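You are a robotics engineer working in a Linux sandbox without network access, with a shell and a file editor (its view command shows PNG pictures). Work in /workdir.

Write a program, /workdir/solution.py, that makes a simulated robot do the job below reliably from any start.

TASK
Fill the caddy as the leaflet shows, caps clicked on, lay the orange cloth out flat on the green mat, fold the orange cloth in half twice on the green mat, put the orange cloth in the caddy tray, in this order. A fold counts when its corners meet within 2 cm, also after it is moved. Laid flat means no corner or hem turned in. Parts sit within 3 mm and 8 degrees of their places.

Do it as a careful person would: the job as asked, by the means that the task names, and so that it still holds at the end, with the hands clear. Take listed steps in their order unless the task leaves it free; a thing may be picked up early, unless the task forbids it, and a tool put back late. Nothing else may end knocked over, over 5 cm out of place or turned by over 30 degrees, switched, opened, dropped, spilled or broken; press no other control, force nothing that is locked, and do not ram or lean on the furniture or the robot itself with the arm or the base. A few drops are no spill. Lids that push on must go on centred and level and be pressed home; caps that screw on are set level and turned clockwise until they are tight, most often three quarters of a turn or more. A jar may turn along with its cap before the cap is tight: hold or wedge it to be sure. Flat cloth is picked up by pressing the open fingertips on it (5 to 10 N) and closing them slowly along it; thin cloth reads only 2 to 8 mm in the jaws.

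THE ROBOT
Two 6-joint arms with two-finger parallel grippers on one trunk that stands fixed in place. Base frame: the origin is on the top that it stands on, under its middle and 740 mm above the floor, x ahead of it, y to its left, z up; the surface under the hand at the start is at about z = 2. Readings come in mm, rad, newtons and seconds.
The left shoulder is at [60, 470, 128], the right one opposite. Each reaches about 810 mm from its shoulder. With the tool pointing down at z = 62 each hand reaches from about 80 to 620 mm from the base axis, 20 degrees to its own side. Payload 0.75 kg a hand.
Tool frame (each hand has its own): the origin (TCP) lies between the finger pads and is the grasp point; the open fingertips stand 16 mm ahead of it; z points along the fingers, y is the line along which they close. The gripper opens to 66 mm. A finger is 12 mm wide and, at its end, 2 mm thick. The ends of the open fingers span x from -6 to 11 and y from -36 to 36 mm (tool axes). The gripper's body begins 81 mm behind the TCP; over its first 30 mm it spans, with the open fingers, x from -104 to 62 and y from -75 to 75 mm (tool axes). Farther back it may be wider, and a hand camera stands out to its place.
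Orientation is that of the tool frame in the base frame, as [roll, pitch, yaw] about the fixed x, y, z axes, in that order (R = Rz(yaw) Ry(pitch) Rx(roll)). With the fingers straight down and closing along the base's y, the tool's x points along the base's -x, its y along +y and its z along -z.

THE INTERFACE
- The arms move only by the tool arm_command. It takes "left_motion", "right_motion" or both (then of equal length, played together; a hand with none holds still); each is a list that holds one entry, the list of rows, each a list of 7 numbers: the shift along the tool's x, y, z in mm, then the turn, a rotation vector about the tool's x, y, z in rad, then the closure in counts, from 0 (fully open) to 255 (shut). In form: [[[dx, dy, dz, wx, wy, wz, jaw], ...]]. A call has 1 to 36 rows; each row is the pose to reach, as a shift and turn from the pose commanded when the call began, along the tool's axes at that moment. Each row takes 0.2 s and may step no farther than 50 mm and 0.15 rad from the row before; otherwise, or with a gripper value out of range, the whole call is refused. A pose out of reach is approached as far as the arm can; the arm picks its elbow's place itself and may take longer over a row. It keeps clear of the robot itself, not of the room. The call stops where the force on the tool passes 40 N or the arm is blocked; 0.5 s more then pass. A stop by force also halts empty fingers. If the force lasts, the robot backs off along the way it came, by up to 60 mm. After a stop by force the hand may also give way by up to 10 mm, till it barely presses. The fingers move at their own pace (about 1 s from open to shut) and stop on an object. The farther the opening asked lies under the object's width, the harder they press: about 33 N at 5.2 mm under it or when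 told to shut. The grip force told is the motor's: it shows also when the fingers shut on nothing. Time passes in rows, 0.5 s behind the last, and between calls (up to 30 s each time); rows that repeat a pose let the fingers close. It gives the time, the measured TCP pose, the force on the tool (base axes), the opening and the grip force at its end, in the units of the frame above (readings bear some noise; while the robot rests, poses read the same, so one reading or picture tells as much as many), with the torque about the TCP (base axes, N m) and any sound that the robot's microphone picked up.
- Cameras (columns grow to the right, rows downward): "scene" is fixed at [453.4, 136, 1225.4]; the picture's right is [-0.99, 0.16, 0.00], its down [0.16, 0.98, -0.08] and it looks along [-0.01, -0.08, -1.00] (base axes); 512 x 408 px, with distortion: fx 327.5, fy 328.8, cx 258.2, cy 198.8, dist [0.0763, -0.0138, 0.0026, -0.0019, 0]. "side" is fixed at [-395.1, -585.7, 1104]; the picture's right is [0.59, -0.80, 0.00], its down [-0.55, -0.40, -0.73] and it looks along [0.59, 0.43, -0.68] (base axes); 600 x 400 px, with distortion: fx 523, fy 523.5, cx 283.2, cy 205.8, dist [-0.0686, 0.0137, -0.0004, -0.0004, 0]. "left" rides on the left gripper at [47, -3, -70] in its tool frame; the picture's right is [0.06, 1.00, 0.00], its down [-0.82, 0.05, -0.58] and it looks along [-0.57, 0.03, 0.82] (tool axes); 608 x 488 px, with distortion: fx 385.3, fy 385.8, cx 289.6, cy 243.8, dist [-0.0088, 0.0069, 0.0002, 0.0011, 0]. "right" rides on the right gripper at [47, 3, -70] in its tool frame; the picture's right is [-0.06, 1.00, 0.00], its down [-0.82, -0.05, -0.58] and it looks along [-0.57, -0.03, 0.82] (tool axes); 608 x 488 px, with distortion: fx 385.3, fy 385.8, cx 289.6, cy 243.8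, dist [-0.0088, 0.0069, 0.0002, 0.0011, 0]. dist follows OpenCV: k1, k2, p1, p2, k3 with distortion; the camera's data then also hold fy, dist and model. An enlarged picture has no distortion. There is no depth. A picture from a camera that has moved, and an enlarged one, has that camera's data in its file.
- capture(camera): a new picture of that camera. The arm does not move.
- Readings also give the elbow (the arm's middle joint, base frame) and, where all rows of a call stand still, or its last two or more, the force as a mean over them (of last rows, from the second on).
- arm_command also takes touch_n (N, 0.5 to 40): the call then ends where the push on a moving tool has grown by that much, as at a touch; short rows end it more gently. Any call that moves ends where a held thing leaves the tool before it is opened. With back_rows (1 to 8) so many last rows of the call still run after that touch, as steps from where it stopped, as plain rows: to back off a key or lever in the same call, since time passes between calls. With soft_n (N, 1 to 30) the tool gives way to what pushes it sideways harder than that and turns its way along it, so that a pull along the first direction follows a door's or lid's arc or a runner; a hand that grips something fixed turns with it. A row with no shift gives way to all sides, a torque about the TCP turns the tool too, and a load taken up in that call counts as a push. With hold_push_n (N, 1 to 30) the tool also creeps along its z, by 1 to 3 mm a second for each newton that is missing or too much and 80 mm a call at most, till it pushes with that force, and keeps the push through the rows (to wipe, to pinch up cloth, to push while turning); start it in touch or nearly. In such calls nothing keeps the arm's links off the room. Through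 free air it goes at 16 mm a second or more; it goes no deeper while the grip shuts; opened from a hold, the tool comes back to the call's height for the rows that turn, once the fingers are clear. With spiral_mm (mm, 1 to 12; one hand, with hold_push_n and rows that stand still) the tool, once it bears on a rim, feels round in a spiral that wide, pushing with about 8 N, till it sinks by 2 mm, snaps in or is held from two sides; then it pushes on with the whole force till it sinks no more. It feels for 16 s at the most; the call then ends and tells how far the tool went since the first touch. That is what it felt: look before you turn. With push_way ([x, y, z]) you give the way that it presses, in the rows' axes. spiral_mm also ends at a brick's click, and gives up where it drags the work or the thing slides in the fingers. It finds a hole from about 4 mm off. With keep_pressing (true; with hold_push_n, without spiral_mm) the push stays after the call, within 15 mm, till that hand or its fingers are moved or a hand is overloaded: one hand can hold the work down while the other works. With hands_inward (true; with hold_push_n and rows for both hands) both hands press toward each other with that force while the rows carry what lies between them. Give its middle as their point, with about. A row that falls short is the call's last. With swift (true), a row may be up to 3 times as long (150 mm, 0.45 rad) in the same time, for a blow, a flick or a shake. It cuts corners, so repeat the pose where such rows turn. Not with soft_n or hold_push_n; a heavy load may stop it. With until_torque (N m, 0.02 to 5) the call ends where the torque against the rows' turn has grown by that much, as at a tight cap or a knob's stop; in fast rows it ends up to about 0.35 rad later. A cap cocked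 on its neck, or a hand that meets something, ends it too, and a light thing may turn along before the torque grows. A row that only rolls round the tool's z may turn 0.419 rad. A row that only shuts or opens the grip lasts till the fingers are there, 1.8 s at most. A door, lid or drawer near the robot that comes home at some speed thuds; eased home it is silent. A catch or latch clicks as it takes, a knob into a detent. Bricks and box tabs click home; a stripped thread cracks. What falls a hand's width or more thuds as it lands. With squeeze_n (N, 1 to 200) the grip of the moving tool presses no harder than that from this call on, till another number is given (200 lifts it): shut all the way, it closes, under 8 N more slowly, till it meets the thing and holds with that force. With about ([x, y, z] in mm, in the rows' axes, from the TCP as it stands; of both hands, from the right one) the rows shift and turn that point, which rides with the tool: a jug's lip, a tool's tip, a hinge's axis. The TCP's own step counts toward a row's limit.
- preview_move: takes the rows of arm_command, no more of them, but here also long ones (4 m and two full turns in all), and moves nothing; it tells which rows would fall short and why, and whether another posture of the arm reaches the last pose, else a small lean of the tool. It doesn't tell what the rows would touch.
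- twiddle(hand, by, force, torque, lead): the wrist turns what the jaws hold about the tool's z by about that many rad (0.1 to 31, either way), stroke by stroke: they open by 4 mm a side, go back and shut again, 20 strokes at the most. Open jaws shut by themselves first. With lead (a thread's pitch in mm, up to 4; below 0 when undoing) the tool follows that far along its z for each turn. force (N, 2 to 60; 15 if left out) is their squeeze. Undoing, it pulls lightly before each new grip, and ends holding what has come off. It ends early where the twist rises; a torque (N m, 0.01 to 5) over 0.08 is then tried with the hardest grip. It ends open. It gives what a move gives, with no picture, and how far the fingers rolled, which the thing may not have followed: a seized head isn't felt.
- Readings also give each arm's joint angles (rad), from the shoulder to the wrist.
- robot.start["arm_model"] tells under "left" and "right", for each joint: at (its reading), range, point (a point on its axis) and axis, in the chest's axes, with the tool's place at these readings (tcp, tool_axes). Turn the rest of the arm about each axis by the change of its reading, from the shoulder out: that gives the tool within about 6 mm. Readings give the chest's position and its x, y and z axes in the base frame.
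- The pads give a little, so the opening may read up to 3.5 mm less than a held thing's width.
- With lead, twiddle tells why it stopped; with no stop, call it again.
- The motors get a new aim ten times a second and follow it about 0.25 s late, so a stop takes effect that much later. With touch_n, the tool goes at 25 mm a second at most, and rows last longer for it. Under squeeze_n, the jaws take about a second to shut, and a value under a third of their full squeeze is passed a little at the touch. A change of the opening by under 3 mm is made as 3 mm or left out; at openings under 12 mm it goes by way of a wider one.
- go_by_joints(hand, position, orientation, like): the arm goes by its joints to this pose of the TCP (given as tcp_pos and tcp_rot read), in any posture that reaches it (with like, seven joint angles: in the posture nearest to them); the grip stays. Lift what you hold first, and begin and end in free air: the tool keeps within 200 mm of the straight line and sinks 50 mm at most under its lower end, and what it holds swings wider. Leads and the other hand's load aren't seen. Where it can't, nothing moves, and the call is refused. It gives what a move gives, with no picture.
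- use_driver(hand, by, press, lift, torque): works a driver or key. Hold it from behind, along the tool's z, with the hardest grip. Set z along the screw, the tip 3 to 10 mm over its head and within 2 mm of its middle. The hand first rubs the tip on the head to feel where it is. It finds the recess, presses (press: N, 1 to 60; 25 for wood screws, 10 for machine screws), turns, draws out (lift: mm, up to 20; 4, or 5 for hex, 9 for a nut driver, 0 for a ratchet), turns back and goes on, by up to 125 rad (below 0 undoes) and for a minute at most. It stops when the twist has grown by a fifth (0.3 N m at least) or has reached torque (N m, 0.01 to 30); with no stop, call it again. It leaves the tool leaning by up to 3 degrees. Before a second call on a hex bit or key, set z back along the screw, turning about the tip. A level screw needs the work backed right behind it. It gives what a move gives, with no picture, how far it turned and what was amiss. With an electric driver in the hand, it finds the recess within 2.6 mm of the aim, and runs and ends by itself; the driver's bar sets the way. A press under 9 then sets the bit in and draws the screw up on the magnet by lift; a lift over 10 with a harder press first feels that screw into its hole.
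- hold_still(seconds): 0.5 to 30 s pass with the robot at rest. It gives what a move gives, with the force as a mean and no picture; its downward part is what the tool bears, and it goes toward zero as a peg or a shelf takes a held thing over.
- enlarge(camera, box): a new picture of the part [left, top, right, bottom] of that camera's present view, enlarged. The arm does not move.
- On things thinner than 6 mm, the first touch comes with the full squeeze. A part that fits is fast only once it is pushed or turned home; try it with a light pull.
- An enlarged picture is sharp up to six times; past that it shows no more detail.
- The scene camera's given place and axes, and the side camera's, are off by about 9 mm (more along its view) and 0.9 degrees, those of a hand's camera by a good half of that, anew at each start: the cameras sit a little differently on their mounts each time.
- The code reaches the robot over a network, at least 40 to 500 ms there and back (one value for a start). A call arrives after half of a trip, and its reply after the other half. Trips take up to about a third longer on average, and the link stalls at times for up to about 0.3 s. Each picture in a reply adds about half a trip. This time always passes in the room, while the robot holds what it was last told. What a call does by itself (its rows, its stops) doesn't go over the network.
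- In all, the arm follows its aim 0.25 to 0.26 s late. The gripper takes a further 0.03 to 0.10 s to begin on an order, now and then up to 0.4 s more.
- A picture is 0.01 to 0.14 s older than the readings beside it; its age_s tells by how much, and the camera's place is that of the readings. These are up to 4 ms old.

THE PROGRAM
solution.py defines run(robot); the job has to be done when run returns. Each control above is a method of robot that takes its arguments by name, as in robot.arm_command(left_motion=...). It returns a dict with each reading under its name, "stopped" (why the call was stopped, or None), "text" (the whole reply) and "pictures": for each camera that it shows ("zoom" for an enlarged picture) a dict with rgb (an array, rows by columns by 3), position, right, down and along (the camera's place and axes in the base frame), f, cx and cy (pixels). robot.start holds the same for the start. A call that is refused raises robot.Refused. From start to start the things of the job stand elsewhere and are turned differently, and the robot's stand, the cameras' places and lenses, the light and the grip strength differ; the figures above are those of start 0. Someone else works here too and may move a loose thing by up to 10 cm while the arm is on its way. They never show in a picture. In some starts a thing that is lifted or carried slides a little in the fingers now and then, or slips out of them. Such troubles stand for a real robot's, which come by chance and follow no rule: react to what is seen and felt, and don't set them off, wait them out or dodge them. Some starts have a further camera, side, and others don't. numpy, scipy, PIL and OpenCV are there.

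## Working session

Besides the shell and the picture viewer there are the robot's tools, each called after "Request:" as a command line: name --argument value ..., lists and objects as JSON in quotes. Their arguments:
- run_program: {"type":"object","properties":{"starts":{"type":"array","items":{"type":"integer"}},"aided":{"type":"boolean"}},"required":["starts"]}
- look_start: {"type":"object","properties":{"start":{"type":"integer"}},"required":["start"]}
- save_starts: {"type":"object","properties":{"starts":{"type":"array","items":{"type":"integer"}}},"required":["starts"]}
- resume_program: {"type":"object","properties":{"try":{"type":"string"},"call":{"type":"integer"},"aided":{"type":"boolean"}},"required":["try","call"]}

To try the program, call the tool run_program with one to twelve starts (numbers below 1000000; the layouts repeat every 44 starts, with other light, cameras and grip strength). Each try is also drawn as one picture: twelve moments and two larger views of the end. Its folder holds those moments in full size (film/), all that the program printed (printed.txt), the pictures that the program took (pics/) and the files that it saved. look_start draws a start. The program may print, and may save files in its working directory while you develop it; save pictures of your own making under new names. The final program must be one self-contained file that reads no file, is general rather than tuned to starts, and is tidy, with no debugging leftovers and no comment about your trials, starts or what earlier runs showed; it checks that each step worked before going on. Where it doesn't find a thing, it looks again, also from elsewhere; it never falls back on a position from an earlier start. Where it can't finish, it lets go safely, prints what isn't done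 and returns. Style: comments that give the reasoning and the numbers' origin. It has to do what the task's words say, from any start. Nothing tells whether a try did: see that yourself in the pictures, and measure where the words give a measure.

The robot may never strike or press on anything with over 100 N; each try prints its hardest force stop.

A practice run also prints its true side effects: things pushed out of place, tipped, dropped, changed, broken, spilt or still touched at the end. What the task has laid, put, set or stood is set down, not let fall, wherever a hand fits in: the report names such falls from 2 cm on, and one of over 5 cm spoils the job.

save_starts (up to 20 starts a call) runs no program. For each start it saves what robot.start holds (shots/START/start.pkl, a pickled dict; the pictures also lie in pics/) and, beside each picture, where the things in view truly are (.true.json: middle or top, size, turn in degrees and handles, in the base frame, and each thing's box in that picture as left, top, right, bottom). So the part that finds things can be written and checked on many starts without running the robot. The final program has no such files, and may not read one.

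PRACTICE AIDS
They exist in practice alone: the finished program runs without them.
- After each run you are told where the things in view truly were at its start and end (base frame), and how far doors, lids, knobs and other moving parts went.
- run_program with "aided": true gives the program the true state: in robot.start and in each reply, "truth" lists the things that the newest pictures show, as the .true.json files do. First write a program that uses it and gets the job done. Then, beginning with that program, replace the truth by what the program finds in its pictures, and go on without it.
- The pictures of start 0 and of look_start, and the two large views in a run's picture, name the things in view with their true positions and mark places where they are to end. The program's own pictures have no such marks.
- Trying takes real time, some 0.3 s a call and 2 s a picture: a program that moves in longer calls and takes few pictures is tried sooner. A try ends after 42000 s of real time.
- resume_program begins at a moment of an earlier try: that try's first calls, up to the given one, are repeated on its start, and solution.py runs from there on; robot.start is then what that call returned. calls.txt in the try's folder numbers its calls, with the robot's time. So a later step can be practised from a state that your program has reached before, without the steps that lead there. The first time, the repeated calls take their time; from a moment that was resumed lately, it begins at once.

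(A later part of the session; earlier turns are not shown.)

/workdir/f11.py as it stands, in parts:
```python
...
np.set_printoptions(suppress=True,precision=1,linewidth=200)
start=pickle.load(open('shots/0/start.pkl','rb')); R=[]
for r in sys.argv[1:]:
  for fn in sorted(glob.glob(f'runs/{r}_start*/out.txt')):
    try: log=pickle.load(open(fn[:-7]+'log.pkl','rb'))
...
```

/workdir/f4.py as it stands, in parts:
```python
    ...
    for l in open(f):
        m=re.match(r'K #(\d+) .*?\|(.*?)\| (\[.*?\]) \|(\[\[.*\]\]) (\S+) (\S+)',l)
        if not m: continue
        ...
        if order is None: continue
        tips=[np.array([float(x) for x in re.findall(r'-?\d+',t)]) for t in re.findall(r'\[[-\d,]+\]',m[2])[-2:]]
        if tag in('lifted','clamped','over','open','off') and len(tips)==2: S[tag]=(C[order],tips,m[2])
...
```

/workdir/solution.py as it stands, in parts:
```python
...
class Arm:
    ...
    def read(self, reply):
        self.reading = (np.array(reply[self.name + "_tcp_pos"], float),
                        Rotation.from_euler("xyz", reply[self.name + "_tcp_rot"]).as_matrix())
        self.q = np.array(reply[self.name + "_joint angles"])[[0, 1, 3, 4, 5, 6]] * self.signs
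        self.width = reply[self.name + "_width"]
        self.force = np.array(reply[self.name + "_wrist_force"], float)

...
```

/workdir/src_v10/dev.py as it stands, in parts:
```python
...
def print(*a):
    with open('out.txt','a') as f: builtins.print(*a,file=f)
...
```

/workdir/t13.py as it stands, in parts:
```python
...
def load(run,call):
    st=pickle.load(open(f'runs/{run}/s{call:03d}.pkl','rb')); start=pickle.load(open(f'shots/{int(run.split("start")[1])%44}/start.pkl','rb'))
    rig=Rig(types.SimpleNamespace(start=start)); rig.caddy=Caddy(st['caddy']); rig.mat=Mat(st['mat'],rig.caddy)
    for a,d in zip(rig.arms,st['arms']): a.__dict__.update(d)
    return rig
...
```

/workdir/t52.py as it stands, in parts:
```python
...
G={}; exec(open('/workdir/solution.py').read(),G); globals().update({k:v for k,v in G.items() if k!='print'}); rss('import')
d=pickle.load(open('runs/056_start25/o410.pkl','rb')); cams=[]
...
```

```bash
cd /workdir && cat > f8.py <<'EOF'
# f8.py RUNS : fold-2 stages, top corners relative to L1 (along, inward, z)
import sys,glob,re,numpy as np
fmt=lambda v:''.join('%4.0f'%x for x in v)
for r in sys.argv[1:]:
  for f in sorted(glob.glob(f'runs/{r}_start*/out.txt')):
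    order=None; row=''
    for l in open(f):
        m=re.match(r'K #(\d+) .*?\|(.*?)\| (\[.*?\]) \|(\[\[.*\]\]) (\S+) (\S+)',l)
        if not m: continue
        C=np.array(eval(m[4]),float); tag=m[2].split()[0]; W=eval(m[3])
        if tag=='flat': order=[np.argmax(C@w) for w in([1,1,0],[1,-1,0],[-1,-1,0],[-1,1,0])]; row=''; st=0
        if order is None: continue
        K=C[order]; tips=[np.array([float(x) for x in re.findall(r'-?\d+',t)]) for t in re.findall(r'\[[-\d,]+\]',m[2])[-2:]]
        if tag=='clamped': row+=' w%.1f'%W[1]; st=1
        if st and tag in('over','open','off'): row+=f' |{tag}'+(' w%.1f'%W[1] if tag=='over' else '')+' R'+fmt((tips[1]-K[0]*[1,1,0]))+' L3'+fmt(K[2]-K[0]*[1,1,0])+' L4'+fmt(K[3]-K[0]*[1,1,0])
        if st and tag=='off': i=row.index(' |'); print(f[5:-8].replace('_start',':').ljust(7),row[:i].ljust(15),row[i:]); st=0; row=''
EOF
python3 f8.py 062 054 055 | cut -c1-220 | head -40
```

```text
062:44   w1.6 w1.6 w1.6  |over w1.8 R -30  25  14 L3 -29   5  57 L4 -30   2  62 |open R -16  17  12 L3  -3  -5  41 L4  -4  -4  48 |off R  32  -4  99 L3  19 -16   3 L4  22 -15   5
062:44   w1.8            |over w1.8 R -17  35  17 L3 -17   1  45 L4 -45  18  22 |open R   1  20  12 L3  17  -8  19 L4 -30  -3  21 |off R  31  -6  96 L3  33 -23   7 L4  22 -23   4
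062:45   w1.7 w1.7 w1.7  |over w1.7 R -33  32  16 L3 -29  20  60 L4 -34  10  64 |open R -17  32  12 L3  -4  12  46 L4  -4   9  48 |off R  27   5  97 L3  17  -4   3 L4  15  -8   5
062:45   w1.7 w1.7 w1.7  |over w1.7 R -37  32  15 L3 -36  15  68 L4 -40  -2  49 |open R -17  25  13 L3  -3  16  42 L4  -9  -2  32 |off R  28   6 104 L3  17   0   6 L4  -1  -8   7
062:48   w1.6 w1.6 w1.6  |over w1.6 R -34  31  14 L3 -33  21  62 L4 -36   8  67 |open R -22  24  12 L3 -11  17  45 L4 -15  13  53 |off R  29   5 105 L3  12  -1   4 L4  12  -8   6
062:53   w2.0            |over w2.0 R -21  35  13 L3 -17   4  40 L4 -22   3  40 |open R  -8  29  11 L3  11   1   3 L4   3  -3  16 |off R  20  11 103 L3  11   2   3 L4   3  -3   9
062:56   w2.0            |over w2.0 R -24  28  15 L3 -25   3  46 L4 -27   0  45 |open R  -8  14  12 L3   7  -8  27 L4   7 -10  31 |off R  27  -8 100 L3  30 -24   3 L4  32 -27   3
062:58   w2.7            |over w2.7 R -16  32  13 L3 -11   0  41 L4 -40  19   9 |open R  -3  22  15 L3  15  -3  28 L4 -32  -5  18 |off R  31   3 108 L3  29  -9   3 L4  23 -19  11
062:58   w2.4            |over w2.0 R -20  33  14 L3 -20  30  16 L4 -28  13   7 |open R  -5  26  12 L3 -16  29  18 L4 -19   7   6 |off R  25   4 101 L3  42  17  13 L4 -21   2   8
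062:63   w1.9            |over w1.9 R -13  34  14 L3  -9  -3  29 L4 -18  -2  44 |open R  -1  29  13 L3  13  -5   3 L4  15  -7  13 |off R  30   7 104 L3  13  -5   3 L4  15  -7   9
062:71   w2.0            |over w2.4 R -25  30  15 L3 -23   3  42 L4 -29   0  44 |open R  -8  18  12 L3   6  -4  27 L4 -10 -17  29 |off R  29   0 104 L3  16  -7   3 L4  10 -14   9
062:77   w1.9            |over w1.9 R -14  39  14 L3 -12   9  48 L4 -18  13  49 |open R   5  34  18 L3  18   0   3 L4  14   7  13 |off R  34  15 109 L3  18   0   3 L4  14   7  13
062:79   w1.8            |over w1.8 R -22  29  16 L3 -17  -3  41 L4 -25  -3  46 |open R   1  15  12 L3  15  -1   3 L4  16  -4  16 |off R  31  -5 101 L3  15  -1   3 L4  15  -6   8
062:85   w2.0            |over w2.0 R -15  33  17 L3 -13   8  45 L4 -14   4  46 |open R   1  25  12 L3  16   1  21 L4  14  -1  23 |off R  29   6 103 L3  20   0   3 L4  19  -3   3
054:1    w2.0            |over w1.9 R -30  30  12 L3 -29  -1  33 L4 -29  -1  34 |open R -18  27  16 L3  -5  -4   3 L4  -6  -2   8 |off R   7   9 106 L3  -5  -4   3 L4  -6  -2   8
054:10   w2.0            |over w2.0 R  -8  36  15 L3  -8  -1  36 L4  -7  35  32 |open R  14  21  14 L3  20  -2   3 L4  14  20  10 |off R  36  10 104 L3  20  -2   3 L4  13  20  12
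054:14   w2.1            |over w2.1 R -22  26  17 L3 -19  -3  37 L4 -42   7  23 |open R  -7  23  14 L3   7  -6   3 L4 -32   4  23 |off R  18  11 109 L3   7  -6   3 L4  -8 -10  19
054:22   w1.9            |over w1.9 R -16  27  16 L3  -9  -4  36 L4 -15  -5  36 |open R   9  15  16 L3  10   2   5 L4   5  -8  10 |off R  33   1 103 L3  10   2   5 L4   5  -8  10
054:3    w2.2            |over w2.2 R -21  31  15 L3  -9  -2  31 L4 -44  13  10 |open R  -7  30  11 L3   8  -3  10 L4 -37   9  22 |off R  19  16 103 L3   9  -4   3 L4   4  -7  19
054:38   w1.9            |over w1.9 R -21  27  15 L3 -20  -2  34 L4 -24  -5  36 |open R  -2  20  12 L3   6  -7  10 L4   6 -11  12 |off R  23   5 100 L3   8  -7   5 L4   6 -11   6
055:1    w1.3            |over w1.2 R -27  35  11 L3 -26   1  19 L4 -78  25  18 |open R -11  26  18 L3 -16   2   9 L4 -82  23  15 |off R  17  16 112 L3 -14   3   8 L4 -79  24  15
055:23   w1.8            |over w1.8 R -12  30  13 L3 -15   0  35 L4 -17   5  16 |open R  -4  27  11 L3   8   1  28 L4 -14   5  31 |off R  24  12 100 L3  21   0   9 L4   6   1  21
055:3    w1.9            |over w1.9 R -20  32  16 L3  -9  -3  27 L4 -14  -1  36 |open R  -5  33  14 L3   3  -5   4 L4   1  -7  10 |off R  21  19 106 L3   3  -5   4 L4   1  -7   9
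055:9    w2.2            |over w2.2 R -28  34  11 L3 -22   3  34 L4 -26   8  34 |open R -11  31  23 L3   2   6   4 L4   0   6  12 |off R  14  17 119 L3   2   6   3 L4   0   6  12
```

```bash
cd /workdir && python3 kl.py 062 77,58,53,85 '^flat|^pinch$|^hang|^laid|^box' 2>&1 | cut -c1-170 | grep -A7 'flat\|^[0-9]' | grep -v '^--' | head -60; cat pl3.py | head -5; cat t41.py | head -5
```

```text
77 
  #64 laid [1.9, 1.9] [[260,-126,10],[430,-296,3],[312,-103,3],[422,66,3]] 0.4934.0
  #93 laid [1.9, 2.0] [[209,-177,11],[444,-164,5],[436,111,3],[199,86,5]] 0.8434.0
  #154 flat [66.0, 66.0] [[206,-188,4],[480,-192,4],[483,84,3],[212,81,14]] 0.9814.0
  #167 pinch [1.9, 7.7] [[209,-178,4],[484,-167,4],[480,77,3],[209,61,13]] 0.8817.0
  #176 pinch [1.9, 2.7] [[217,-177,5],[490,-151,4],[484,71,3],[213,61,14]] 0.8516.0
  #180 hang [1.9, 2.7] [[221,-277,37],[490,-278,66],[487,-277,34],[220,-259,36]] 0.12170.0
  #181 laid [1.9, 2.7] [[215,-159,8],[487,-133,5],[483,-162,3],[209,-153,3]] 0.4823.0
  #187 box [281. 146.] fill 0.943 hidden 49 [1.9, 65.6] [[215,-158,9],[487,-133,5],[483,-162,3],[209,-152,3]] 0.524.0
  #219 box [140. 138.] fill 0.946 hidden 0 [66.0, 65.6] [[495,-163,3],[492,-137,3],[477,-163,3],[491,-156,13]] 0.2621.0
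  #247 box [151. 138.] fill 0.925 hidden 0 [66.0, 65.6] [[261,164,5],[280,167,6],[250,169,5],[264,172,17]] 0.2622.0 DONE
58 
  #64 laid [1.7, 1.4] [[251,-114,3],[408,-299,1],[269,-139,4],[405,56,12]] 0.4336.0
  #95 laid [1.7, 1.7] [[205,-193,17],[446,-185,3],[412,89,3],[198,53,11]] 0.7838.0
  #119 laid [1.7, 1.7] [[244,-149,3],[509,-173,9],[507,74,13],[273,112,11]] 0.8835.0
  #178 flat [66.0, 66.0] [[208,-182,3],[483,-190,3],[480,79,3],[210,93,7]] 0.988.0
  #190 pinch [2.0, 2.4] [[208,-168,3],[484,-176,3],[479,69,3],[208,76,8]] 0.9117.0
  #194 hang [2.0, 2.0] [[211,-293,44],[482,-275,30],[475,-274,30],[225,-250,35]] 0.15168.0
  #195 laid [2.0, 2.0] [[215,-159,5],[490,-159,3],[486,-155,3],[213,-160,3]] 0.4926.0
  #201 box [282. 144.] fill 0.965 hidden 42 [2.0, 66.0] [[215,-158,5],[490,-158,3],[486,-154,3],[213,-158,3]] 0.523.0
  #238 box [149. 147.] fill 0.907 hidden 0 [65.6, 66.0] [[511,-163,3],[487,-159,3],[482,-154,3],[505,-173,11]] 0.2824.0
  #272 laid [2.4, 1.7] [[398,58,19],[231,-24,3],[284,-283,1],[377,-185,3]] 0.6440.0
  #305 laid [2.4, 1.7] [[258,-127,8],[407,-282,9],[306,-110,7],[416,39,19]] 0.4837.0
  #401 flat [66.0, 66.0] [[206,-187,6],[481,-194,3],[480,82,3],[210,84,14]] 0.9814.0
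  #415 pinch [6.5, 1.7] [[210,-182,6],[486,-175,3],[480,69,3],[208,59,13]] 0.8917.0
  #424 pinch [2.4, 1.7] [[199,-156,6],[474,-176,3],[480,69,3],[208,54,14]] 0.8417.0
  #428 hang [2.0, 1.7] [[201,-262,66],[469,-274,38],[481,-277,32],[232,-251,35]] 0.15169.0
  #429 laid [2.0, 1.7] [[200,-140,7],[473,-158,3],[487,-156,6],[229,-148,3]] 0.4927.0
  #435 box [289. 146.] fill 0.924 hidden 30 [2.0, 65.6] [[200,-138,7],[473,-157,3],[487,-155,6],[229,-147,3]] 0.5124.0
  #470 box [162. 138.] fill 0.879 hidden 0 [66.0, 66.0] [[525,-138,13],[471,-159,4],[483,-155,5],[462,-153,8]] 0.2828.0
  #507 laid [1.7, 1.7] [[396,65,25],[212,-79,3],[276,-270,2],[387,-149,2]] 0.5941.0
53 
  #63 laid [2.0, 1.7] [[253,-123,5],[401,-264,1],[246,-124,3],[403,70,11]] 0.4234.0
  #94 laid [1.7, 2.0] [[195,-202,17],[433,-227,3],[463,47,3],[188,48,12]] 0.9135.0
  #139 flat [65.8, 65.5] [[208,-206,3],[482,-203,3],[478,72,3],[203,70,3]] 0.988.0
  #153 pinch [5.2, 6.7] [[210,-194,3],[483,-190,3],[481,60,3],[204,55,4]] 0.9217.0
  #161 pinch [2.0, 2.3] [[216,-196,3],[488,-179,3],[478,64,3],[201,47,3]] 0.8916.0
  #165 hang [2.0, 2.3] [[215,-278,46],[479,-263,31],[488,-260,26],[215,-267,38]] 0.15169.0
  #166 laid [2.0, 2.3] [[216,-160,5],[486,-157,3],[493,-155,3],[215,-161,3]] 0.4824.0
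  #172 box [279. 145.] fill 0.969 hidden 54 [2.0, 66.1] [[216,-159,5],[486,-157,3],[493,-155,3],[214,-160,3]] 0.4924.0
  #207 box [138. 136.] fill 0.955 hidden 0 [66.1, 65.8] [[501,-153,3],[487,-156,3],[490,-155,3],[493,-158,9]] 0.2622.0
  #234 box [146. 140.] fill 0.943 hidden 0 [65.8, 65.8] [[267,208,5],[261,213,6],[261,212,5],[256,222,10]] 0.2629.0 DONE
85 
  #63 laid [1.2, 2.0] [[259,-137,3],[428,51,4],[267,-152,3],[405,-297,17]] 0.4539.0
  #91 laid [1.3, 2.0] [[192,-210,20],[197,54,9],[465,32,4],[433,-240,9]] 0.9138.0
  #135 flat [66.0, 66.0] [[203,-205,3],[205,72,3],[481,65,3],[478,-209,7]] 0.997.0
  #149 pinch [2.0, 5.3] [[204,-192,3],[204,54,3],[482,54,3],[480,-197,7]] 0.918.0
  #157 pinch [2.0, 7.0] [[206,-192,3],[204,54,3],[481,54,3],[482,-191,7]] 0.8918.0
  #166 pinch [2.0, 3.2] [[206,-192,3],[204,54,3],[482,55,3],[482,-190,7]] 0.8917.0
  #170 hang [2.0, 2.0] [[212,-283,44],[213,-275,36],[486,-274,34],[482,-287,40]] 0.13172.0
  #171 laid [2.0, 2.0] [[215,-158,7],[211,-158,6],[489,-160,3],[488,-160,8]] 0.4727.0
  #177 box [283. 145.] fill 0.971 hidden 29 [2.0, 65.7] [[215,-157,7],[211,-157,6],[489,-159,3],[488,-159,8]] 0.4926.0
  #206 box [150. 142.] fill 0.949 hidden 0 [65.8, 65.5] [[504,-161,3],[503,-164,3],[484,-161,3],[486,-160,4]] 0.2815.0
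# pl3.py run:start:call ... : plan views -> v/a.png
from plan import *
ims=[];lab=[]
for a in sys.argv[1:]:
    r,s,c=a.split(':'); ims.append(show(f'runs/{r}_start{s}/o{int(c):03d}.pkl',int(os.environ.get('HALF',200)))); lab.append(a)
from plan import *
ims=[];lab=[]
for a in sys.argv[1:]:
    r,s,c=a.split(':'); d=pickle.load(open(f'runs/{r}_start{s}/o{int(c):03d}.pkl','rb')); cams=cams_of(d); o=Outline(cams,d['around']); mid=(o.rim.max(0)+o.rim.min(0))/2
    for cam in cams[:2]:
```

```bash
cd /workdir && cat f7.py; python3 f7.py 062 2>&1 | cut -c1-220 | head -40
```

```text
import sys,glob,re,pickle,numpy as np
from scipy.spatial.transform import Rotation as Ro
np.set_printoptions(suppress=True,precision=1,linewidth=200)
def f(v): return ''.join('%5.1f'%x for x in v)
for r in sys.argv[1:]:
  for fn in sorted(glob.glob(f'runs/{r}_start*/out.txt')):
    try: log=pickle.load(open(fn[:-7]+'log.pkl','rb'))
    except Exception: continue
    F=None
    for l in open(fn):
        m=re.match(r'K #(\d+) .*?\|(.*?)\| (\[.*?\]) \|(\[\[.*\]\])',l)
        if not m: continue
        tag=m[2].split()[0]; C=np.array(eval(m[4]),float)
        if tag=='flat': order=[np.argmax(C@w) for w in([1,1,0],[1,-1,0],[-1,-1,0],[-1,1,0])]; F=C[order]; out=None
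        if tag=='pinch' and F is not None and out is None:
            n=int(m[1]); a,b,c=log[n-3],log[n-2],log[n-1]; out=fn[5:-8].replace('_start',':').ljust(7)
            if 'left_tcp_pos' not in a: a=b
            for h,(i,j) in (('left',(3,2)),('right',(0,1))):
                P=[np.array(x[h+'_tcp_pos'])+Ro.from_euler('xyz',x[h+'_tcp_rot']).as_matrix()@[3,0,16] for x in(a,b,c)]
                G=(C[order]-F)[:,1]
                out+=' %s w%.1f press%s shut%s Fz%5.1f%5.1f gath%4.0f%4.0f |'%(h[0],c[h+'_width'],f(P[1]-P[0]),f(P[2]-P[1]),b[h+'_wrist_force'][2],c[h+'_wrist_force'][2],-G[i],G[j])
        if tag in('box','setback') and F is not None and out:
            K=C[order]; print(out,'near',(K[2]-K[3])[:2].astype(int),'far',(K[1]-K[0])[:2].astype(int)); F=None
062:44  l w1.8 press -0.0 -1.0 -3.6 shut  0.1 -1.1  0.2 Fz 10.2 10.5 gath  17  13 | r w1.8 press  1.0  1.6 -1.3 shut  1.4  2.4 -0.1 Fz 10.3 10.8 gath  11  19 | near [5 0] far [ 3 -2]
062:44  l w1.8 press  0.1 -0.8 -3.3 shut  0.3 -0.5  0.0 Fz 10.3 10.5 gath  18  14 | r w1.8 press  0.6  0.7 -4.7 shut  1.7  0.9  0.2 Fz 12.1  9.2 gath  13  15 | near [ 0 -2] far [ 2 -2]
062:45  l w1.7 press  0.2 -0.3 -5.1 shut  0.5 -0.5  0.0 Fz 12.8 10.6 gath  17  14 | r w1.7 press  0.3  0.5 -0.2 shut  0.7  4.1  0.0 Fz 10.2 10.2 gath  11  20 | near [0 2] far [-4 -5]
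062:45  l w1.7 press  0.0 -0.3 -0.3 shut -0.2 -3.2 -0.5 Fz 11.1 10.1 gath  18  13 | r w1.7 press  1.4  1.2 -0.4 shut  0.1  2.3  0.1 Fz  9.5 10.3 gath  11  20 | near [-1  0] far [-3 -2]
062:48  l w2.4 press  0.2 -0.7 -3.5 shut  1.8 -1.4 -0.2 Fz 11.9 10.2 gath  17  13 | r w3.2 press  1.0  0.9 -2.0 shut  0.5  2.2 -0.1 Fz 11.5 11.4 gath   9  17 | near [4 5] far [-1 -3]
062:53  l w5.2 press  0.2 -0.2 -2.6 shut  0.8 -1.3  0.4 Fz  9.4 11.3 gath  15  12 | r w6.7 press  0.6  1.0 -2.9 shut  0.8  0.9  0.0 Fz 12.8  9.8 gath  12  13 | near [2 1] far [-7 -2]
062:56  l w3.5 press -0.5  0.3 -6.7 shut  0.9 -2.1 -0.1 Fz 10.1 10.3 gath  19  12 | r w2.0 press  0.7  1.1 -3.2 shut  1.8  2.0  0.1 Fz 11.9 11.1 gath  12  18 | near [-1  0] far [-2 -4]
062:58  l w2.0 press  0.3 -1.4 -1.4 shut  0.6 -2.0 -0.2 Fz 13.3  9.3 gath  17  14 | r w2.4 press  0.1  0.2 -0.3 shut  0.7  4.1  0.2 Fz 10.8  9.9 gath  10  14 | near [2 0] far [ 4 -4]
062:58  l w6.5 press  0.4 -0.5 -5.8 shut  0.8 -2.0  0.0 Fz 11.4 10.9 gath  25   5 | r w1.7 press  1.1  0.9 -1.6 shut  2.4  2.2 -0.2 Fz  6.9 10.4 gath  13  19 | near [-29   9] far [-14  -2]
062:63  l w1.9 press -0.3  0.0 -2.4 shut  0.3 -1.3 -0.1 Fz 11.9 12.3 gath  14  14 | r w1.9 press  0.4  0.6 -7.2 shut  1.5  1.3  0.1 Fz  9.9 11.7 gath  11  18 | near [7 3] far [ 5 -3]
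062:71  l w2.4 press -0.2 -0.8 -1.0 shut  0.1 -2.8  0.1 Fz 12.8  9.7 gath  20  12 | r w4.1 press  1.4  1.5 -1.3 shut  1.8  1.1 -0.4 Fz 12.8 11.1 gath  12  18 | near [4 3] far [-2 -3]
062:77  l w1.9 press -0.2 -1.0 -3.1 shut  1.3 -1.4  0.2 Fz 12.5 11.0 gath  20  10 | r w7.7 press  0.0  0.1  0.0 shut  0.9  3.7 -0.3 Fz  9.6 10.3 gath   7  25 | near [ 6 -6] far [ 4 29]
062:79  l w1.8 press -0.4 -0.5 -5.4 shut  0.1 -0.2 -0.0 Fz 12.0  9.6 gath  15  14 | r w2.0 press  0.7  0.7 -4.2 shut  1.6  1.1 -0.1 Fz 12.0 11.1 gath  12  18 | near [7 3] far [-3 -1]
062:85  l w2.0 press  0.0 -0.7 -4.0 shut  0.1 -2.1 -0.2 Fz 12.9 10.6 gath  18  13 | r w5.3 press  1.5  1.2 -4.6 shut  0.8 -0.3 -0.2 Fz  9.0 10.7 gath  11  12 | near [4 0] far [-1  0]
```

```bash
cd /workdir && cat > f9.py <<'EOF'
# f9.py RUNS : fold-1 pinch position against the true middle of the hem
import sys,glob,re,pickle,numpy as np,builtins
src=open('/workdir/solution.py').read(); G={}; exec(src,G); print=builtins.print
Arm,tip_of=G['Arm'],G['tip_of']; st0=pickle.load(open('shots/0/start.pkl','rb')); rows=[]
for r in sys.argv[1:]:
  for fn in sorted(glob.glob(f'runs/{r}_start*/out.txt')):
    try: log=pickle.load(open(fn[:-7]+'log.pkl','rb'))
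    except Exception: continue
    F=None
    for l in open(fn):
        m=re.match(r'K #(\d+) .*?\|(.*?)\| (\[.*?\]) \|(\[\[.*\]\])',l)
        if not m: continue
        tag=m[2].split()[0]; C=np.array(eval(m[4]),float); n=int(m[1])
        if tag=='flat': order=[np.argmax(C@w) for w in([1,1,0],[1,-1,0],[-1,-1,0],[-1,1,0])]; F=C[order]; out=None; S=pickle.load(open(fn[:-7]+f's{n:03d}.pkl','rb')); k=0
        if tag=='pinch' and F is not None:
            k+=1
            if out is None:
                out=[]
                for h,d,(i,j) in zip(('left','right'),S['arms'],((3,2),(0,1))):
                    a=Arm(h,st0); a.errors=d['errors']; a.read(log[n-2]); p=tip_of(a); w=F[i]-F[j]; w[2]=0; L=np.linalg.norm(w); w/=L
                    out.append([fn[5:-8].replace('_start',':'),h[0],(p-(F[i]+F[j])/2)@w,log[n-1][h+'_width'],L,F[i][2],F[j][2],(C[order]-F)[i,1],(C[order]-F)[j,1],p[2]])
        if tag in('box','setback') and F is not None and out:
            K=C[order]
            for o,d in zip(out,(K[2]-K[3],K[1]-K[0])): rows.append(o+[k,d[0],d[1]])
            F=None
for h in 'lr':
  for o in sorted((o for o in rows if o[1]==h),key=lambda o:o[2]): print('%-7s %s off%5.1f w%4.1f len%4.0f z%3.0f%3.0f gath%4.0f%4.0f tipz%4.0f n%d mis%4.0f%4.0f'%tuple(o),'*'*(not 1.45<o[3]<4.5))
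EOF
python3 f9.py 054 055 056 061 062 > /tmp/f9.txt; paste <(grep ' l ' /tmp/f9.txt) <(grep ' r ' /tmp/f9.txt) | expand -t 4| cut -c1-170 | head -60
```

```text
062:79  l off -2.1 w 1.8 len 271 z  4  3 gath -15  14 tipz   3 n1 mis   7   3   061:70  r off -5.5 w 2.0 len 264 z  8 12 gath -16  17 tipz   4 n1 mis  -9   9 
062:53  l off -1.9 w 5.2 len 276 z  3  3 gath -15  12 tipz   5 n2 mis   2   1 * 061:46  r off -2.2 w 3.1 len 271 z  3  6 gath -20  32 tipz   4 n2 mis  10  32 
062:85  l off -1.9 w 2.0 len 277 z  3  3 gath -18  13 tipz   3 n3 mis   4   0   061:54  r off -0.8 w 1.8 len 268 z  3  3 gath -12  15 tipz   4 n1 mis  -7  -7 
061:75  l off -1.7 w 2.0 len 271 z  6  3 gath -16  13 tipz   3 n1 mis   3   2   061:75  r off -0.8 w 2.0 len 271 z  3 12 gath -12  16 tipz   4 n1 mis   0   1 
061:66  l off -1.7 w 1.7 len 276 z  3  3 gath -13  -5 tipz   3 n1 mis-152-121   061:82  r off -0.7 w 1.3 len 275 z  3  3 gath  -9  17 tipz   3 n1 mis  15 -26 *
061:46  l off -1.6 w 0.0 len 268 z  4  7 gath -12   4 tipz   4 n2 mis  11  -6 * 054:3   r off -0.5 w 1.6 len 274 z  5  7 gath -13  14 tipz   4 n1 mis  -4   2 
054:3   l off -1.5 w 1.9 len 276 z  3  3 gath -16  10 tipz   3 n1 mis   3   2   061:67  r off -0.3 w 7.0 len 271 z 15  3 gath -21  14 tipz   4 n1 mis  -3 -41 *
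062:56  l off -1.0 w 3.5 len 275 z  3  3 gath -19  12 tipz   3 n1 mis  -1   0   054:38  r off -0.2 w 1.6 len 271 z  3  8 gath -14  15 tipz   4 n1 mis  -1   2 
062:71  l off -1.0 w 2.4 len 277 z  3  9 gath -20  12 tipz   3 n1 mis   4   3   055:9   r off  0.1 w 3.1 len 276 z  3  3 gath -16  12 tipz   3 n1 mis  -4  -1 
054:1   l off -1.0 w 1.8 len 275 z  4  4 gath -18  14 tipz   4 n1 mis   3   0   061:46  r off  0.2 w 1.9 len 273 z  8  4 gath -12  18 tipz   3 n1 mis   1  -1 
062:45  l off -0.9 w 1.7 len 276 z  3  7 gath -17  14 tipz   4 n1 mis   0   2   061:76  r off  0.4 w 1.8 len 277 z  3  3 gath -15  17 tipz   3 n1 mis  -7  -1 
055:1   l off -0.9 w 1.8 len 275 z  4  4 gath -17  10 tipz   3 n1 mis  -1   0   061:84  r off  0.4 w 1.8 len 273 z  3  6 gath -14  14 tipz   5 n1 mis   2  -3 
054:33  l off -0.8 w 1.7 len 273 z 10  5 gath -17  14 tipz   4 n1 mis   4   2   061:66  r off  0.6 w 2.0 len 272 z  3  3 gath -15  15 tipz   4 n1 mis  23   6 
054:14  l off -0.8 w 1.8 len 277 z  4  6 gath -19  14 tipz   4 n1 mis   0   3   062:45  r off  0.6 w 1.7 len 274 z  8  3 gath -11  20 tipz   5 n1 mis  -4  -5 
055:3   l off -0.6 w 1.9 len 274 z  3  3 gath -14  13 tipz   3 n1 mis   5   1   055:33  r off  0.7 w 1.8 len 272 z  7  3 gath -13  16 tipz   2 n1 mis  -3   3 
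055:9   l off -0.6 w 2.9 len 275 z  4  7 gath -18  13 tipz   4 n1 mis  -1   1   062:71  r off  0.7 w 4.1 len 275 z  3  3 gath -12  18 tipz   5 n1 mis  -2  -3 
062:44  l off -0.4 w 1.8 len 276 z  3  3 gath -18  14 tipz   4 n1 mis   0  -2   062:58  r off  0.8 w 1.7 len 276 z  3  3 gath -13  19 tipz   4 n2 mis -14  -2 
054:38  l off -0.4 w 1.8 len 273 z  4  3 gath -15  14 tipz   5 n1 mis   6   1   054:1   r off  0.8 w 2.3 len 271 z  3  3 gath -14  14 tipz   3 n1 mis  -1   1 
062:58  l off -0.4 w 6.5 len 271 z 14  6 gath -25   5 tipz   4 n2 mis -29   9 * 061:74  r off  0.9 w 1.9 len 276 z  3  4 gath -16  14 tipz   3 n1 mis   3  -3 
062:44  l off -0.3 w 1.8 len 276 z  3  3 gath -17  13 tipz   4 n1 mis   5   0   062:45  r off  1.0 w 1.7 len 272 z  3  7 gath -11  20 tipz   4 n1 mis  -3  -2 
055:33  l off -0.2 w 1.8 len 272 z  7  4 gath -20  12 tipz   4 n1 mis  -3  -4   062:53  r off  1.0 w 6.7 len 275 z  3  3 gath -12  13 tipz   4 n2 mis  -7  -2 *
062:48  l off  0.0 w 2.4 len 273 z  3  3 gath -17  13 tipz   4 n1 mis   4   5   062:44  r off  1.1 w 1.8 len 274 z  3  6 gath -11  19 tipz   3 n1 mis   3  -2 
061:74  l off  0.1 w 1.8 len 277 z  4  3 gath -18  14 tipz   4 n1 mis   5   1   062:44  r off  1.1 w 1.8 len 273 z  5  3 gath -13  15 tipz   3 n1 mis   2  -2 
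061:82  l off  0.2 w 2.0 len 274 z  4 11 gath -13  15 tipz   3 n1 mis   2   4   062:48  r off  1.2 w 3.2 len 273 z  3  6 gath  -9  17 tipz   4 n1 mis  -1  -3 
054:22  l off  0.5 w 1.8 len 278 z  3  3 gath -20  12 tipz   3 n1 mis   1   0   055:1   r off  1.5 w 1.8 len 272 z 10 10 gath -15  16 tipz   4 n1 mis  -9  -6 
061:81  l off  0.6 w 2.5 len 277 z  3  3 gath -18  12 tipz   3 n1 mis   2  -1   054:10  r off  1.5 w 2.0 len 276 z  6  7 gath -14  17 tipz   4 n1 mis   2  -2 
061:54  l off  0.6 w 1.8 len 277 z  3  5 gath -18  14 tipz   3 n1 mis  -4   1   062:58  r off  1.6 w 2.4 len 269 z  3  3 gath -10  14 tipz   3 n1 mis   4  -4 
061:84  l off  0.8 w 1.8 len 272 z  4 11 gath -16  12 tipz   3 n1 mis   5   3   054:33  r off  1.8 w 1.8 len 273 z  3  8 gath -12  16 tipz   5 n1 mis  -3   0 
061:70  l off  0.8 w 1.7 len 270 z  6  8 gath -19  10 tipz   3 n1 mis   1   1   062:85  r off  1.8 w 5.3 len 274 z  3  7 gath -11  12 tipz   3 n3 mis  -1   0 *
061:46  l off  0.9 w 4.0 len 276 z  4  4 gath -18  11 tipz   4 n1 mis   3  -3   062:79  r off  1.8 w 2.0 len 274 z  6  3 gath -12  18 tipz   4 n1 mis  -3  -1 
062:63  l off  1.1 w 1.9 len 272 z  3  8 gath -14  14 tipz   4 n1 mis   7   3   061:81  r off  2.0 w 2.5 len 277 z  3  4 gath -13  17 tipz   4 n1 mis  -4  -2 
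061:81  l off  1.1 w 3.7 len 272 z  3  3 gath -14  14 tipz   3 n1 mis   0   0   055:3   r off  2.4 w 1.6 len 274 z  5  4 gath -13  17 tipz   4 n1 mis   2   5 
062:77  l off  1.3 w 1.9 len 269 z 14  4 gath -20  10 tipz   3 n2 mis   6  -6   054:14  r off  2.4 w 1.2 len 274 z  8  3 gath -13  11 tipz   3 n1 mis  -5  -2 *
061:67  l off  1.4 w 1.9 len 269 z  3  5 gath -13  15 tipz   5 n1 mis   5   4   061:66  r off  2.5 w 1.7 len 271 z  3  3 gath -12  16 tipz   4 n1 mis   8  -1 
054:10  l off  1.4 w 5.1 len 273 z  4  4 gath -18  10 tipz   4 n1 mis   6 -19 * 062:77  r off  2.5 w 7.7 len 276 z  3  4 gath  -7  25 tipz   4 n2 mis   4  29 *
062:58  l off  1.6 w 2.0 len 275 z  7  3 gath -17  14 tipz   4 n1 mis   2   0   061:81  r off  2.6 w 2.1 len 272 z  3 12 gath -14  15 tipz   4 n1 mis  -1  -1 
061:76  l off  1.7 w 1.8 len 271 z  3  3 gath -12  14 tipz   4 n1 mis   2   3   054:22  r off  2.9 w 1.9 len 274 z 10  3 gath -19  14 tipz   4 n1 mis   1  -4 
055:23  l off  2.2 w 1.8 len 273 z  8  3 gath -15  12 tipz   4 n1 mis   3   0   062:56  r off  3.4 w 2.0 len 273 z  9  3 gath -12  18 tipz   5 n1 mis  -2  -4 
062:45  l off  2.2 w 1.7 len 276 z  3  3 gath -18  13 tipz   4 n1 mis  -1   0   055:23  r off  3.6 w 1.8 len 273 z  3  5 gath -12  20 tipz   4 n1 mis   1  -6 
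061:66  l off  2.3 w 2.0 len 269 z  3  3 gath -12  14 tipz   2 n1 mis   8  -1   062:63  r off  3.9 w 1.9 len 275 z  3  3 gath -11  18 tipz   4 n1 mis   5  -3 
```

```bash
cd /workdir && python3 kl.py 062 51 '^square|^far|^apex|^wipe|^trail|^taut|^shut' | cut -c1-200 | head -50; ls runs/062_start51/o*.pkl | tr '\n' ' ' | sed 's/runs.062_start51.//g'
```

```text
51 
  #38 square 0.158 sides [ 87. 171.  62. 123.] flaws [4.2 2.  4.9 2.2] off [  51. -331.] [66.0, 66.0] [[353,-413,1],[419,-471,16],[386,-464,29],[426,-290,3]] 0.1862.0
  #38 trail c1:16/0.22 [66.0, 66.0] [[353,-413,1],[419,-471,16],[386,-464,29],[426,-290,3]] 0.1862.0
  #46 shut [66.0, 6.4] [[349,-390,1],[397,-466,12],[376,-456,4],[426,-290,3]] 0.1758.0
  #50 far 2.5/233- c3:26/0.11 [66.0, 2.6] [[256,-307,1],[227,-437,35],[213,-421,23],[212,-168,24]] 0.2347.0
  #55 far 4.2/246T c3:26/0.02 [66.0, 2.6] [[256,-155,3],[226,-285,34],[213,-269,19],[203,-16,23]] 0.2748.0
  #61 shut [2.4, 2.6] [[257,-154,3],[225,-286,34],[213,-270,19],[198,-49,15]] 0.2448.0
  #65 taut 238 from 204 asked 251 F19 [2.2, 2.4] [[204,-121,198],[144,-221,314],[138,-196,298],[134,49,310]] 0.21332.0
  #74 square 0.306 sides [ 48. 249.  70. 248.] flaws [2.3 6.  3.6 8. ] off [ 61. -20.] [66.0, 66.0] [[371,-113,4],[414,-228,12],[395,-195,20],[411,62,8]] 0.3134.0
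  #74 trail c3:27/0.56 [66.0, 66.0] [[371,-113,4],[414,-228,12],[395,-195,20],[411,62,8]] 0.3134.0
  #82 shut [66.0, 2.2] [[371,-113,6],[412,-226,15],[394,-185,23],[421,38,4]] 0.3136.0
  #87 far 5.0/321T c1:27/0.01 [66.0, 1.8] [[227,-242,3],[200,-99,24],[218,-180,9],[236,-398,11]] 0.5333.0
  #95 shut [0.9, 1.8] [[227,-243,3],[191,-118,10],[210,-183,11],[236,-398,11]] 0.5232.0
  #98 taut 331 from 297 asked 331 F14 [0.9, 1.8] [[180,-113,135],[154,64,313],[80,-94,154],[163,-250,296]] 0.3320.0
  #106 wipe c2:4/0.98 [0.9, 66.0] [[258,-118,3],[393,67,30],[221,-108,3],[427,-232,6]] 0.4538.0
  #118 apex 0.3 c2:2/1.00 [0.9, 66.0] [[250,-106,3],[393,70,27],[196,-64,2],[379,-234,31]] 0.4834.0
  #127 shut [0.9, 1.8] [[250,-106,3],[393,72,25],[212,-83,2],[376,-234,31]] 0.4632.0
  #130 taut 248 from 225 asked 251 F-2 [0.9, 1.8] [[553,-1,48],[549,49,311],[550,-209,287],[583,-201,88]] 0.1319.0
  #142 square 0.924 sides [261. 227. 257. 253.] flaws [0.7 4.2 3.1 3.5] off [-56. -30.] [66.0, 66.0] [[431,28,20],[181,53,20],[160,-207,1],[410,-204,30]] 0.9430.0
  #142 trail c0:18/0.96 [66.0, 66.0] [[431,28,20],[181,53,20],[160,-207,1],[410,-204,30]] 0.9430.0
  #152 shut [66.0, 1.8] [[422,-9,5],[183,54,21],[160,-206,1],[410,-198,30]] 0.8930.0
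  #157 far 1.1/303T c2:2/0.78 [66.0, 1.8] [[250,-419,17],[274,-208,3],[206,-111,3],[204,-244,8]] 0.431.0
  #165 shut [0.0, 1.8] [[248,-420,17],[274,-209,3],[186,-116,1],[204,-245,8]] 0.430.0
  #174 shut [2.4, 1.8] [[249,-420,16],[273,-208,3],[166,-104,19],[204,-245,7]] 0.3730.0
  #179 taut 317 from 264 asked 326 F15 [2.2, 1.8] [[172,-275,292],[187,-43,217],[170,94,330],[141,-105,187]] 0.19330.0
  #186 wipe c3:40/0.00 [2.2, 66.0] [[463,-196,8],[329,-25,3],[410,101,44],[300,-83,30]] 0.3344.0
  #186 apex 6.1 c3:40/0.00 [2.2, 66.0] [[463,-196,8],[329,-25,3],[410,101,44],[300,-83,30]] 0.3344.0
  #195 shut [2.2, 1.8] [[461,-200,10],[331,-26,3],[416,105,17],[303,-85,26]] 0.3232.0
  #197 taut 172 from 169 asked 200 F17 [2.2, 1.8] [[585,-104,88],[617,12,210],[532,76,291],[529,-158,300]] 0.15322.0
  #209 square 0.629 sides [179. 208. 245. 241.] flaws [3.  1.7 3.2 3.1] off [-78. -12.] [66.0, 65.6] [[416,-146,14],[299,61,26],[176,73,20],[182,-158,30]] 0.6530.0
  #209 trail c0:12/0.37 [66.0, 65.6] [[416,-146,14],[299,61,26],[176,73,20],[182,-158,30]] 0.6530.0
  #217 shut [66.0, 1.8] [[389,-153,12],[300,62,25],[176,73,20],[182,-159,30]] 0.6330.0
  #221 far 6.6/334T c2:5/0.00 [66.0, 1.8] [[233,-434,21],[270,-222,3],[226,-79,4],[202,-259,27]] 0.3738.0
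  #229 shut [5.5, 1.8] [[232,-435,22],[270,-223,3],[245,-111,14],[201,-260,28]] 0.3537.0
  #233 taut 326 from 282 asked 324 F8 [2.2, 1.8] [[162,-318,294],[205,-101,203],[156,53,285],[125,-137,180]] 0.24316.0
  #240 wipe c3:35/0.02 [2.2, 65.8] [[485,-282,5],[356,-87,3],[434,52,21],[319,-119,30]] 0.4240.0
  #252 apex 3.1 c3:36/0.05 [2.2, 66.0] [[424,-282,9],[356,-87,3],[434,53,4],[290,-79,33]] 0.4533.0
  #261 shut [2.2, 1.8] [[415,-282,11],[356,-87,3],[432,54,3],[301,-110,22]] 0.4329.0
  #264 taut 211 from 191 asked 219 F-6 [2.2, 1.8] [[555,-192,113],[575,52,155],[555,57,273],[531,-154,289]] 0.12320.0
  #276 square 0.715 sides [223. 241. 221. 245.] flaws [5.4 1.2 4.9 5.6] off [-43. -20.] [65.6, 66.0] [[409,-215,13],[390,32,16],[198,78,3],[182,-131,3]] 0.7425.0
  #276 trail c0:10/0.72 [65.6, 66.0] [[409,-215,13],[390,32,16],[198,78,3],[182,-131,3]] 0.7425.0
  #284 shut [65.6, 2.2] [[381,-220,3],[393,19,16],[200,78,3],[183,-132,9]] 0.6826.0
  #288 far 3.7/326T c2:2/0.03 [65.6, 2.0] [[241,-446,34],[289,-217,3],[176,-92,2],[226,-198,3]] 0.3736.0
  #294 shut [2.2, 2.0] [[240,-447,33],[289,-217,3],[193,-122,6],[225,-199,3]] 0.3636.0
  #299 taut 330 from 272 asked 337 F7 [2.2, 2.4] [[155,-331,313],[184,-116,198],[171,46,307],[142,-127,183]] 0.18317.0
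  #306 wipe c3:30/0.02 [2.2, 66.0] [[440,-303,16],[348,-97,3],[442,50,30],[309,-104,23]] 0.3634.0
  #318 apex 1.2 c3:17/0.71 [2.0, 66.0] [[402,-295,8],[330,-81,3],[445,55,14],[279,-64,17]] 0.4229.0
  #326 shut [2.2, 2.9] [[399,-295,8],[334,-83,3],[448,54,11],[288,-92,12]] 0.3829.0
  #330 taut 200 from 181 asked 230 F12 [2.0, 2.2] [[582,-142,87],[572,11,182],[548,51,291],[526,-182,298]] 0.12324.0
  #342 square 0.644 sides [203. 239. 243. 255.] flaws [ 2.5  0.8 49.6  7.1] off [-49. -25.] [65.6, 66.0] [[422,-202,12],[360,40,20],[188,77,5],[172,-165,3]] 0.6631.0
o038.pkl o050.pkl o055.pkl o074.pkl o087.pkl o106.pkl o118.pkl o142.pkl o157.pkl o186.pkl o209.pkl o221.pkl o240.pkl o252.pkl o276.pkl o288.pkl o306.pkl o318.pkl o342.pkl o355.pkl o375.pkl o385.pkl o400.pkl 
```

```bash
cd /workdir && python3 pl3.py 062:51:038 062:51:074 062:51:142 062:51:209 062:51:276 062:51:342 && python3 -c "
import cv2; print(cv2.imread('/workdir/v/a.png').shape)"
```

```text
(600, 1500, 3)
```

View /workdir/v/a.png

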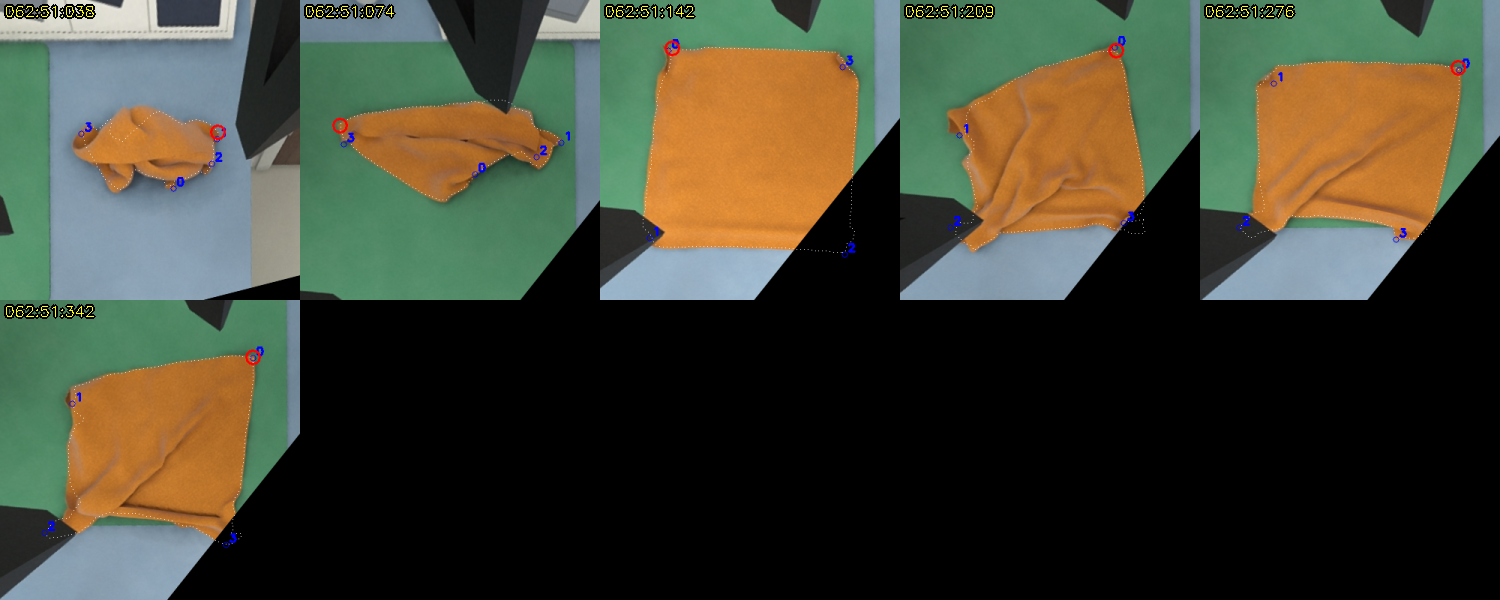

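```bash
cd /workdir && cat > f10.py <<'EOF'
# f10.py RUNS : outline checks against the true corner spread
import sys,glob,re,numpy as np
R={1:[],2:[],3:[]}
for r in sys.argv[1:]:
  for fn in sorted(glob.glob(f'runs/{r}_start*/out.txt')):
    for l in open(fn):
        m=re.match(r'K #(\d+) .*?\|(.*?)\| (\[.*?\]) \|(\[\[.*\]\])',l)
        if not m: continue
        tag=m[2].split()[0]; C=np.array(eval(m[4]),float)
        if tag=='flat': order=[np.argmax(C@w) for w in([1,1,0],[1,-1,0],[-1,-1,0],[-1,1,0])]
        if tag=='box':
            a,b,fill=map(float,re.match(r'box \[\s*([\d.]+)\s+([\d.]+)\] fill ([\d.]+)',m[2]).groups()); K=C[order]
            k=1 if a>220 else 3 if C[:,1].mean()>60 else 2
            d=max(np.linalg.norm(K[0]-K[1]),np.linalg.norm(K[2]-K[3])) if k==1 else np.linalg.norm(K[:,None]-K,axis=-1).max()
            R[k].append((fill,a,b,d,r[1:]+':'+fn.split('start')[1][:-8]+':'+m[1]))
for k in R:
    print(k,' '.join('%.3f[%d,%d]%s%d'%(f,a,b,'=' if d<=20 else '!!',d)+('('+n+')' if d>20 and f>.93 else '') for f,a,b,d,n in sorted(R[k])))
EOF
python3 f10.py 053 054 055 056 061 062 | head; python3 t41.py 062:45:$(grep -m1 '|out 104' runs/062_start45/out.txt | sed 's/K #\([0-9]*\).*/\1/') 062:77:219 062:77:187 062:56:$(grep '|box' runs/062_start56/out.txt | sed -n 2p | sed 's/K #\([0-9]*\).*/\1/')
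```

```text
1 0.684[245,140]!!194 0.916[285,149]!!33 0.924[289,146]!!30 0.928[279,146]=8 0.936[287,145]=19 0.940[285,148]=8 0.941[281,146]=5 0.943[281,146]!!29(62:77:187) 0.946[282,145]=9 0.949[282,147]=8 0.950[288,145]!!30(61:82:294) 0.952[280,142]=6 0.952[280,146]=3 0.953[283,146]=10 0.954[280,146]=7 0.954[281,146]=5 0.954[283,147]=4 0.955[281,144]=7 0.955[282,146]=4 0.956[279,145]=4 0.956[281,146]=3 0.957[284,144]=7 0.958[279,146]=7 0.958[280,146]=6 0.959[280,145]=4 0.959[283,144]=6 0.960[279,145]=17 0.960[284,144]=13 0.961[280,145]=5 0.961[281,145]=5 0.961[283,146]=6 0.961[284,146]=10 0.961[284,146]=12 0.962[282,145]=5 0.965[282,144]=5 0.965[282,144]=12 0.966[283,145]=9 0.969[279,145]=7 0.970[282,142]=10 0.971[283,145]=5 0.978[284,143]=7
2 0.786[169,161]!!40 0.879[162,138]!!64 0.904[151,144]!!57 0.907[149,147]!!30 0.914[134,138]!!83 0.914[145,151]!!41 0.924[149,136]!!31 0.930[146,147]!!26 0.931[140,138]=18 0.934[146,141]!!40(61:82:328) 0.935[148,142]!!41(61:54:446) 0.936[144,144]!!28(61:76:245) 0.936[144,146]!!29(61:70:363) 0.938[147,137]!!37(61:74:247) 0.941[139,137]!!22(54:14:182) 0.943[143,145]=18 0.945[144,140]!!23(61:81:578) 0.945[145,144]!!27(61:46:413) 0.946[140,138]!!30(62:77:219) 0.947[135,143]!!119(61:84:316) 0.947[142,139]!!21(55:23:247) 0.948[140,138]=17 0.949[144,135]!!22(61:54:435) 0.949[150,142]=20 0.951[143,140]=19 0.953[136,136]!!115(61:66:358) 0.953[150,139]!!32(61:81:590) 0.954[139,142]=10 0.954[145,140]=16 0.954[148,140]=18 0.955[138,136]=14 0.956[136,137]=9 0.958[144,139]!!25(54:10:236) 0.959[138,141]=19 0.960[138,144]=10 0.960[139,137]=11 0.962[139,139]=17 0.965[139,139]=12 0.967[138,143]=12 0.968[136,138]!!106(61:81:173) 0.969[137,138]!!112(61:81:186) 0.970[135,140]=12 0.970[142,140]=14 0.973[139,138]=17 0.976[137,140]=8 0.980[135,137]!!112(61:66:347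) 0.980[136,137]!!111(61:84:303) 0.981[137,136]=12
3 0.846[149,144]!!30 0.888[159,134]!!32 0.890[148,144]=13 0.892[160,141]!!21 0.909[154,139]!!72 0.909[161,140]!!112 0.911[144,135]!!26 0.918[155,137]!!112 0.922[146,147]!!28 0.925[151,138]!!30 0.926[151,138]!!28 0.927[153,148]!!28 0.928[152,134]!!110 0.929[149,143]=19 0.934[144,138]=14 0.935[143,137]=11 0.936[149,138]=17 0.940[147,136]=12 0.942[144,137]=17 0.942[147,134]=12 0.943[146,140]=18 0.943[154,136]=11 0.945[145,138]=14 0.945[148,133]=19 0.945[148,137]=13 0.945[150,137]=11 0.947[151,132]=15 0.950[150,139]!!109(61:66:385) 0.952[145,137]=9 0.952[151,138]!!111(61:66:396) 0.955[149,134]=9 0.956[146,134]=6 0.958[145,137]=6 0.958[146,135]=5 0.961[146,138]=15 0.966[146,132]=11
```

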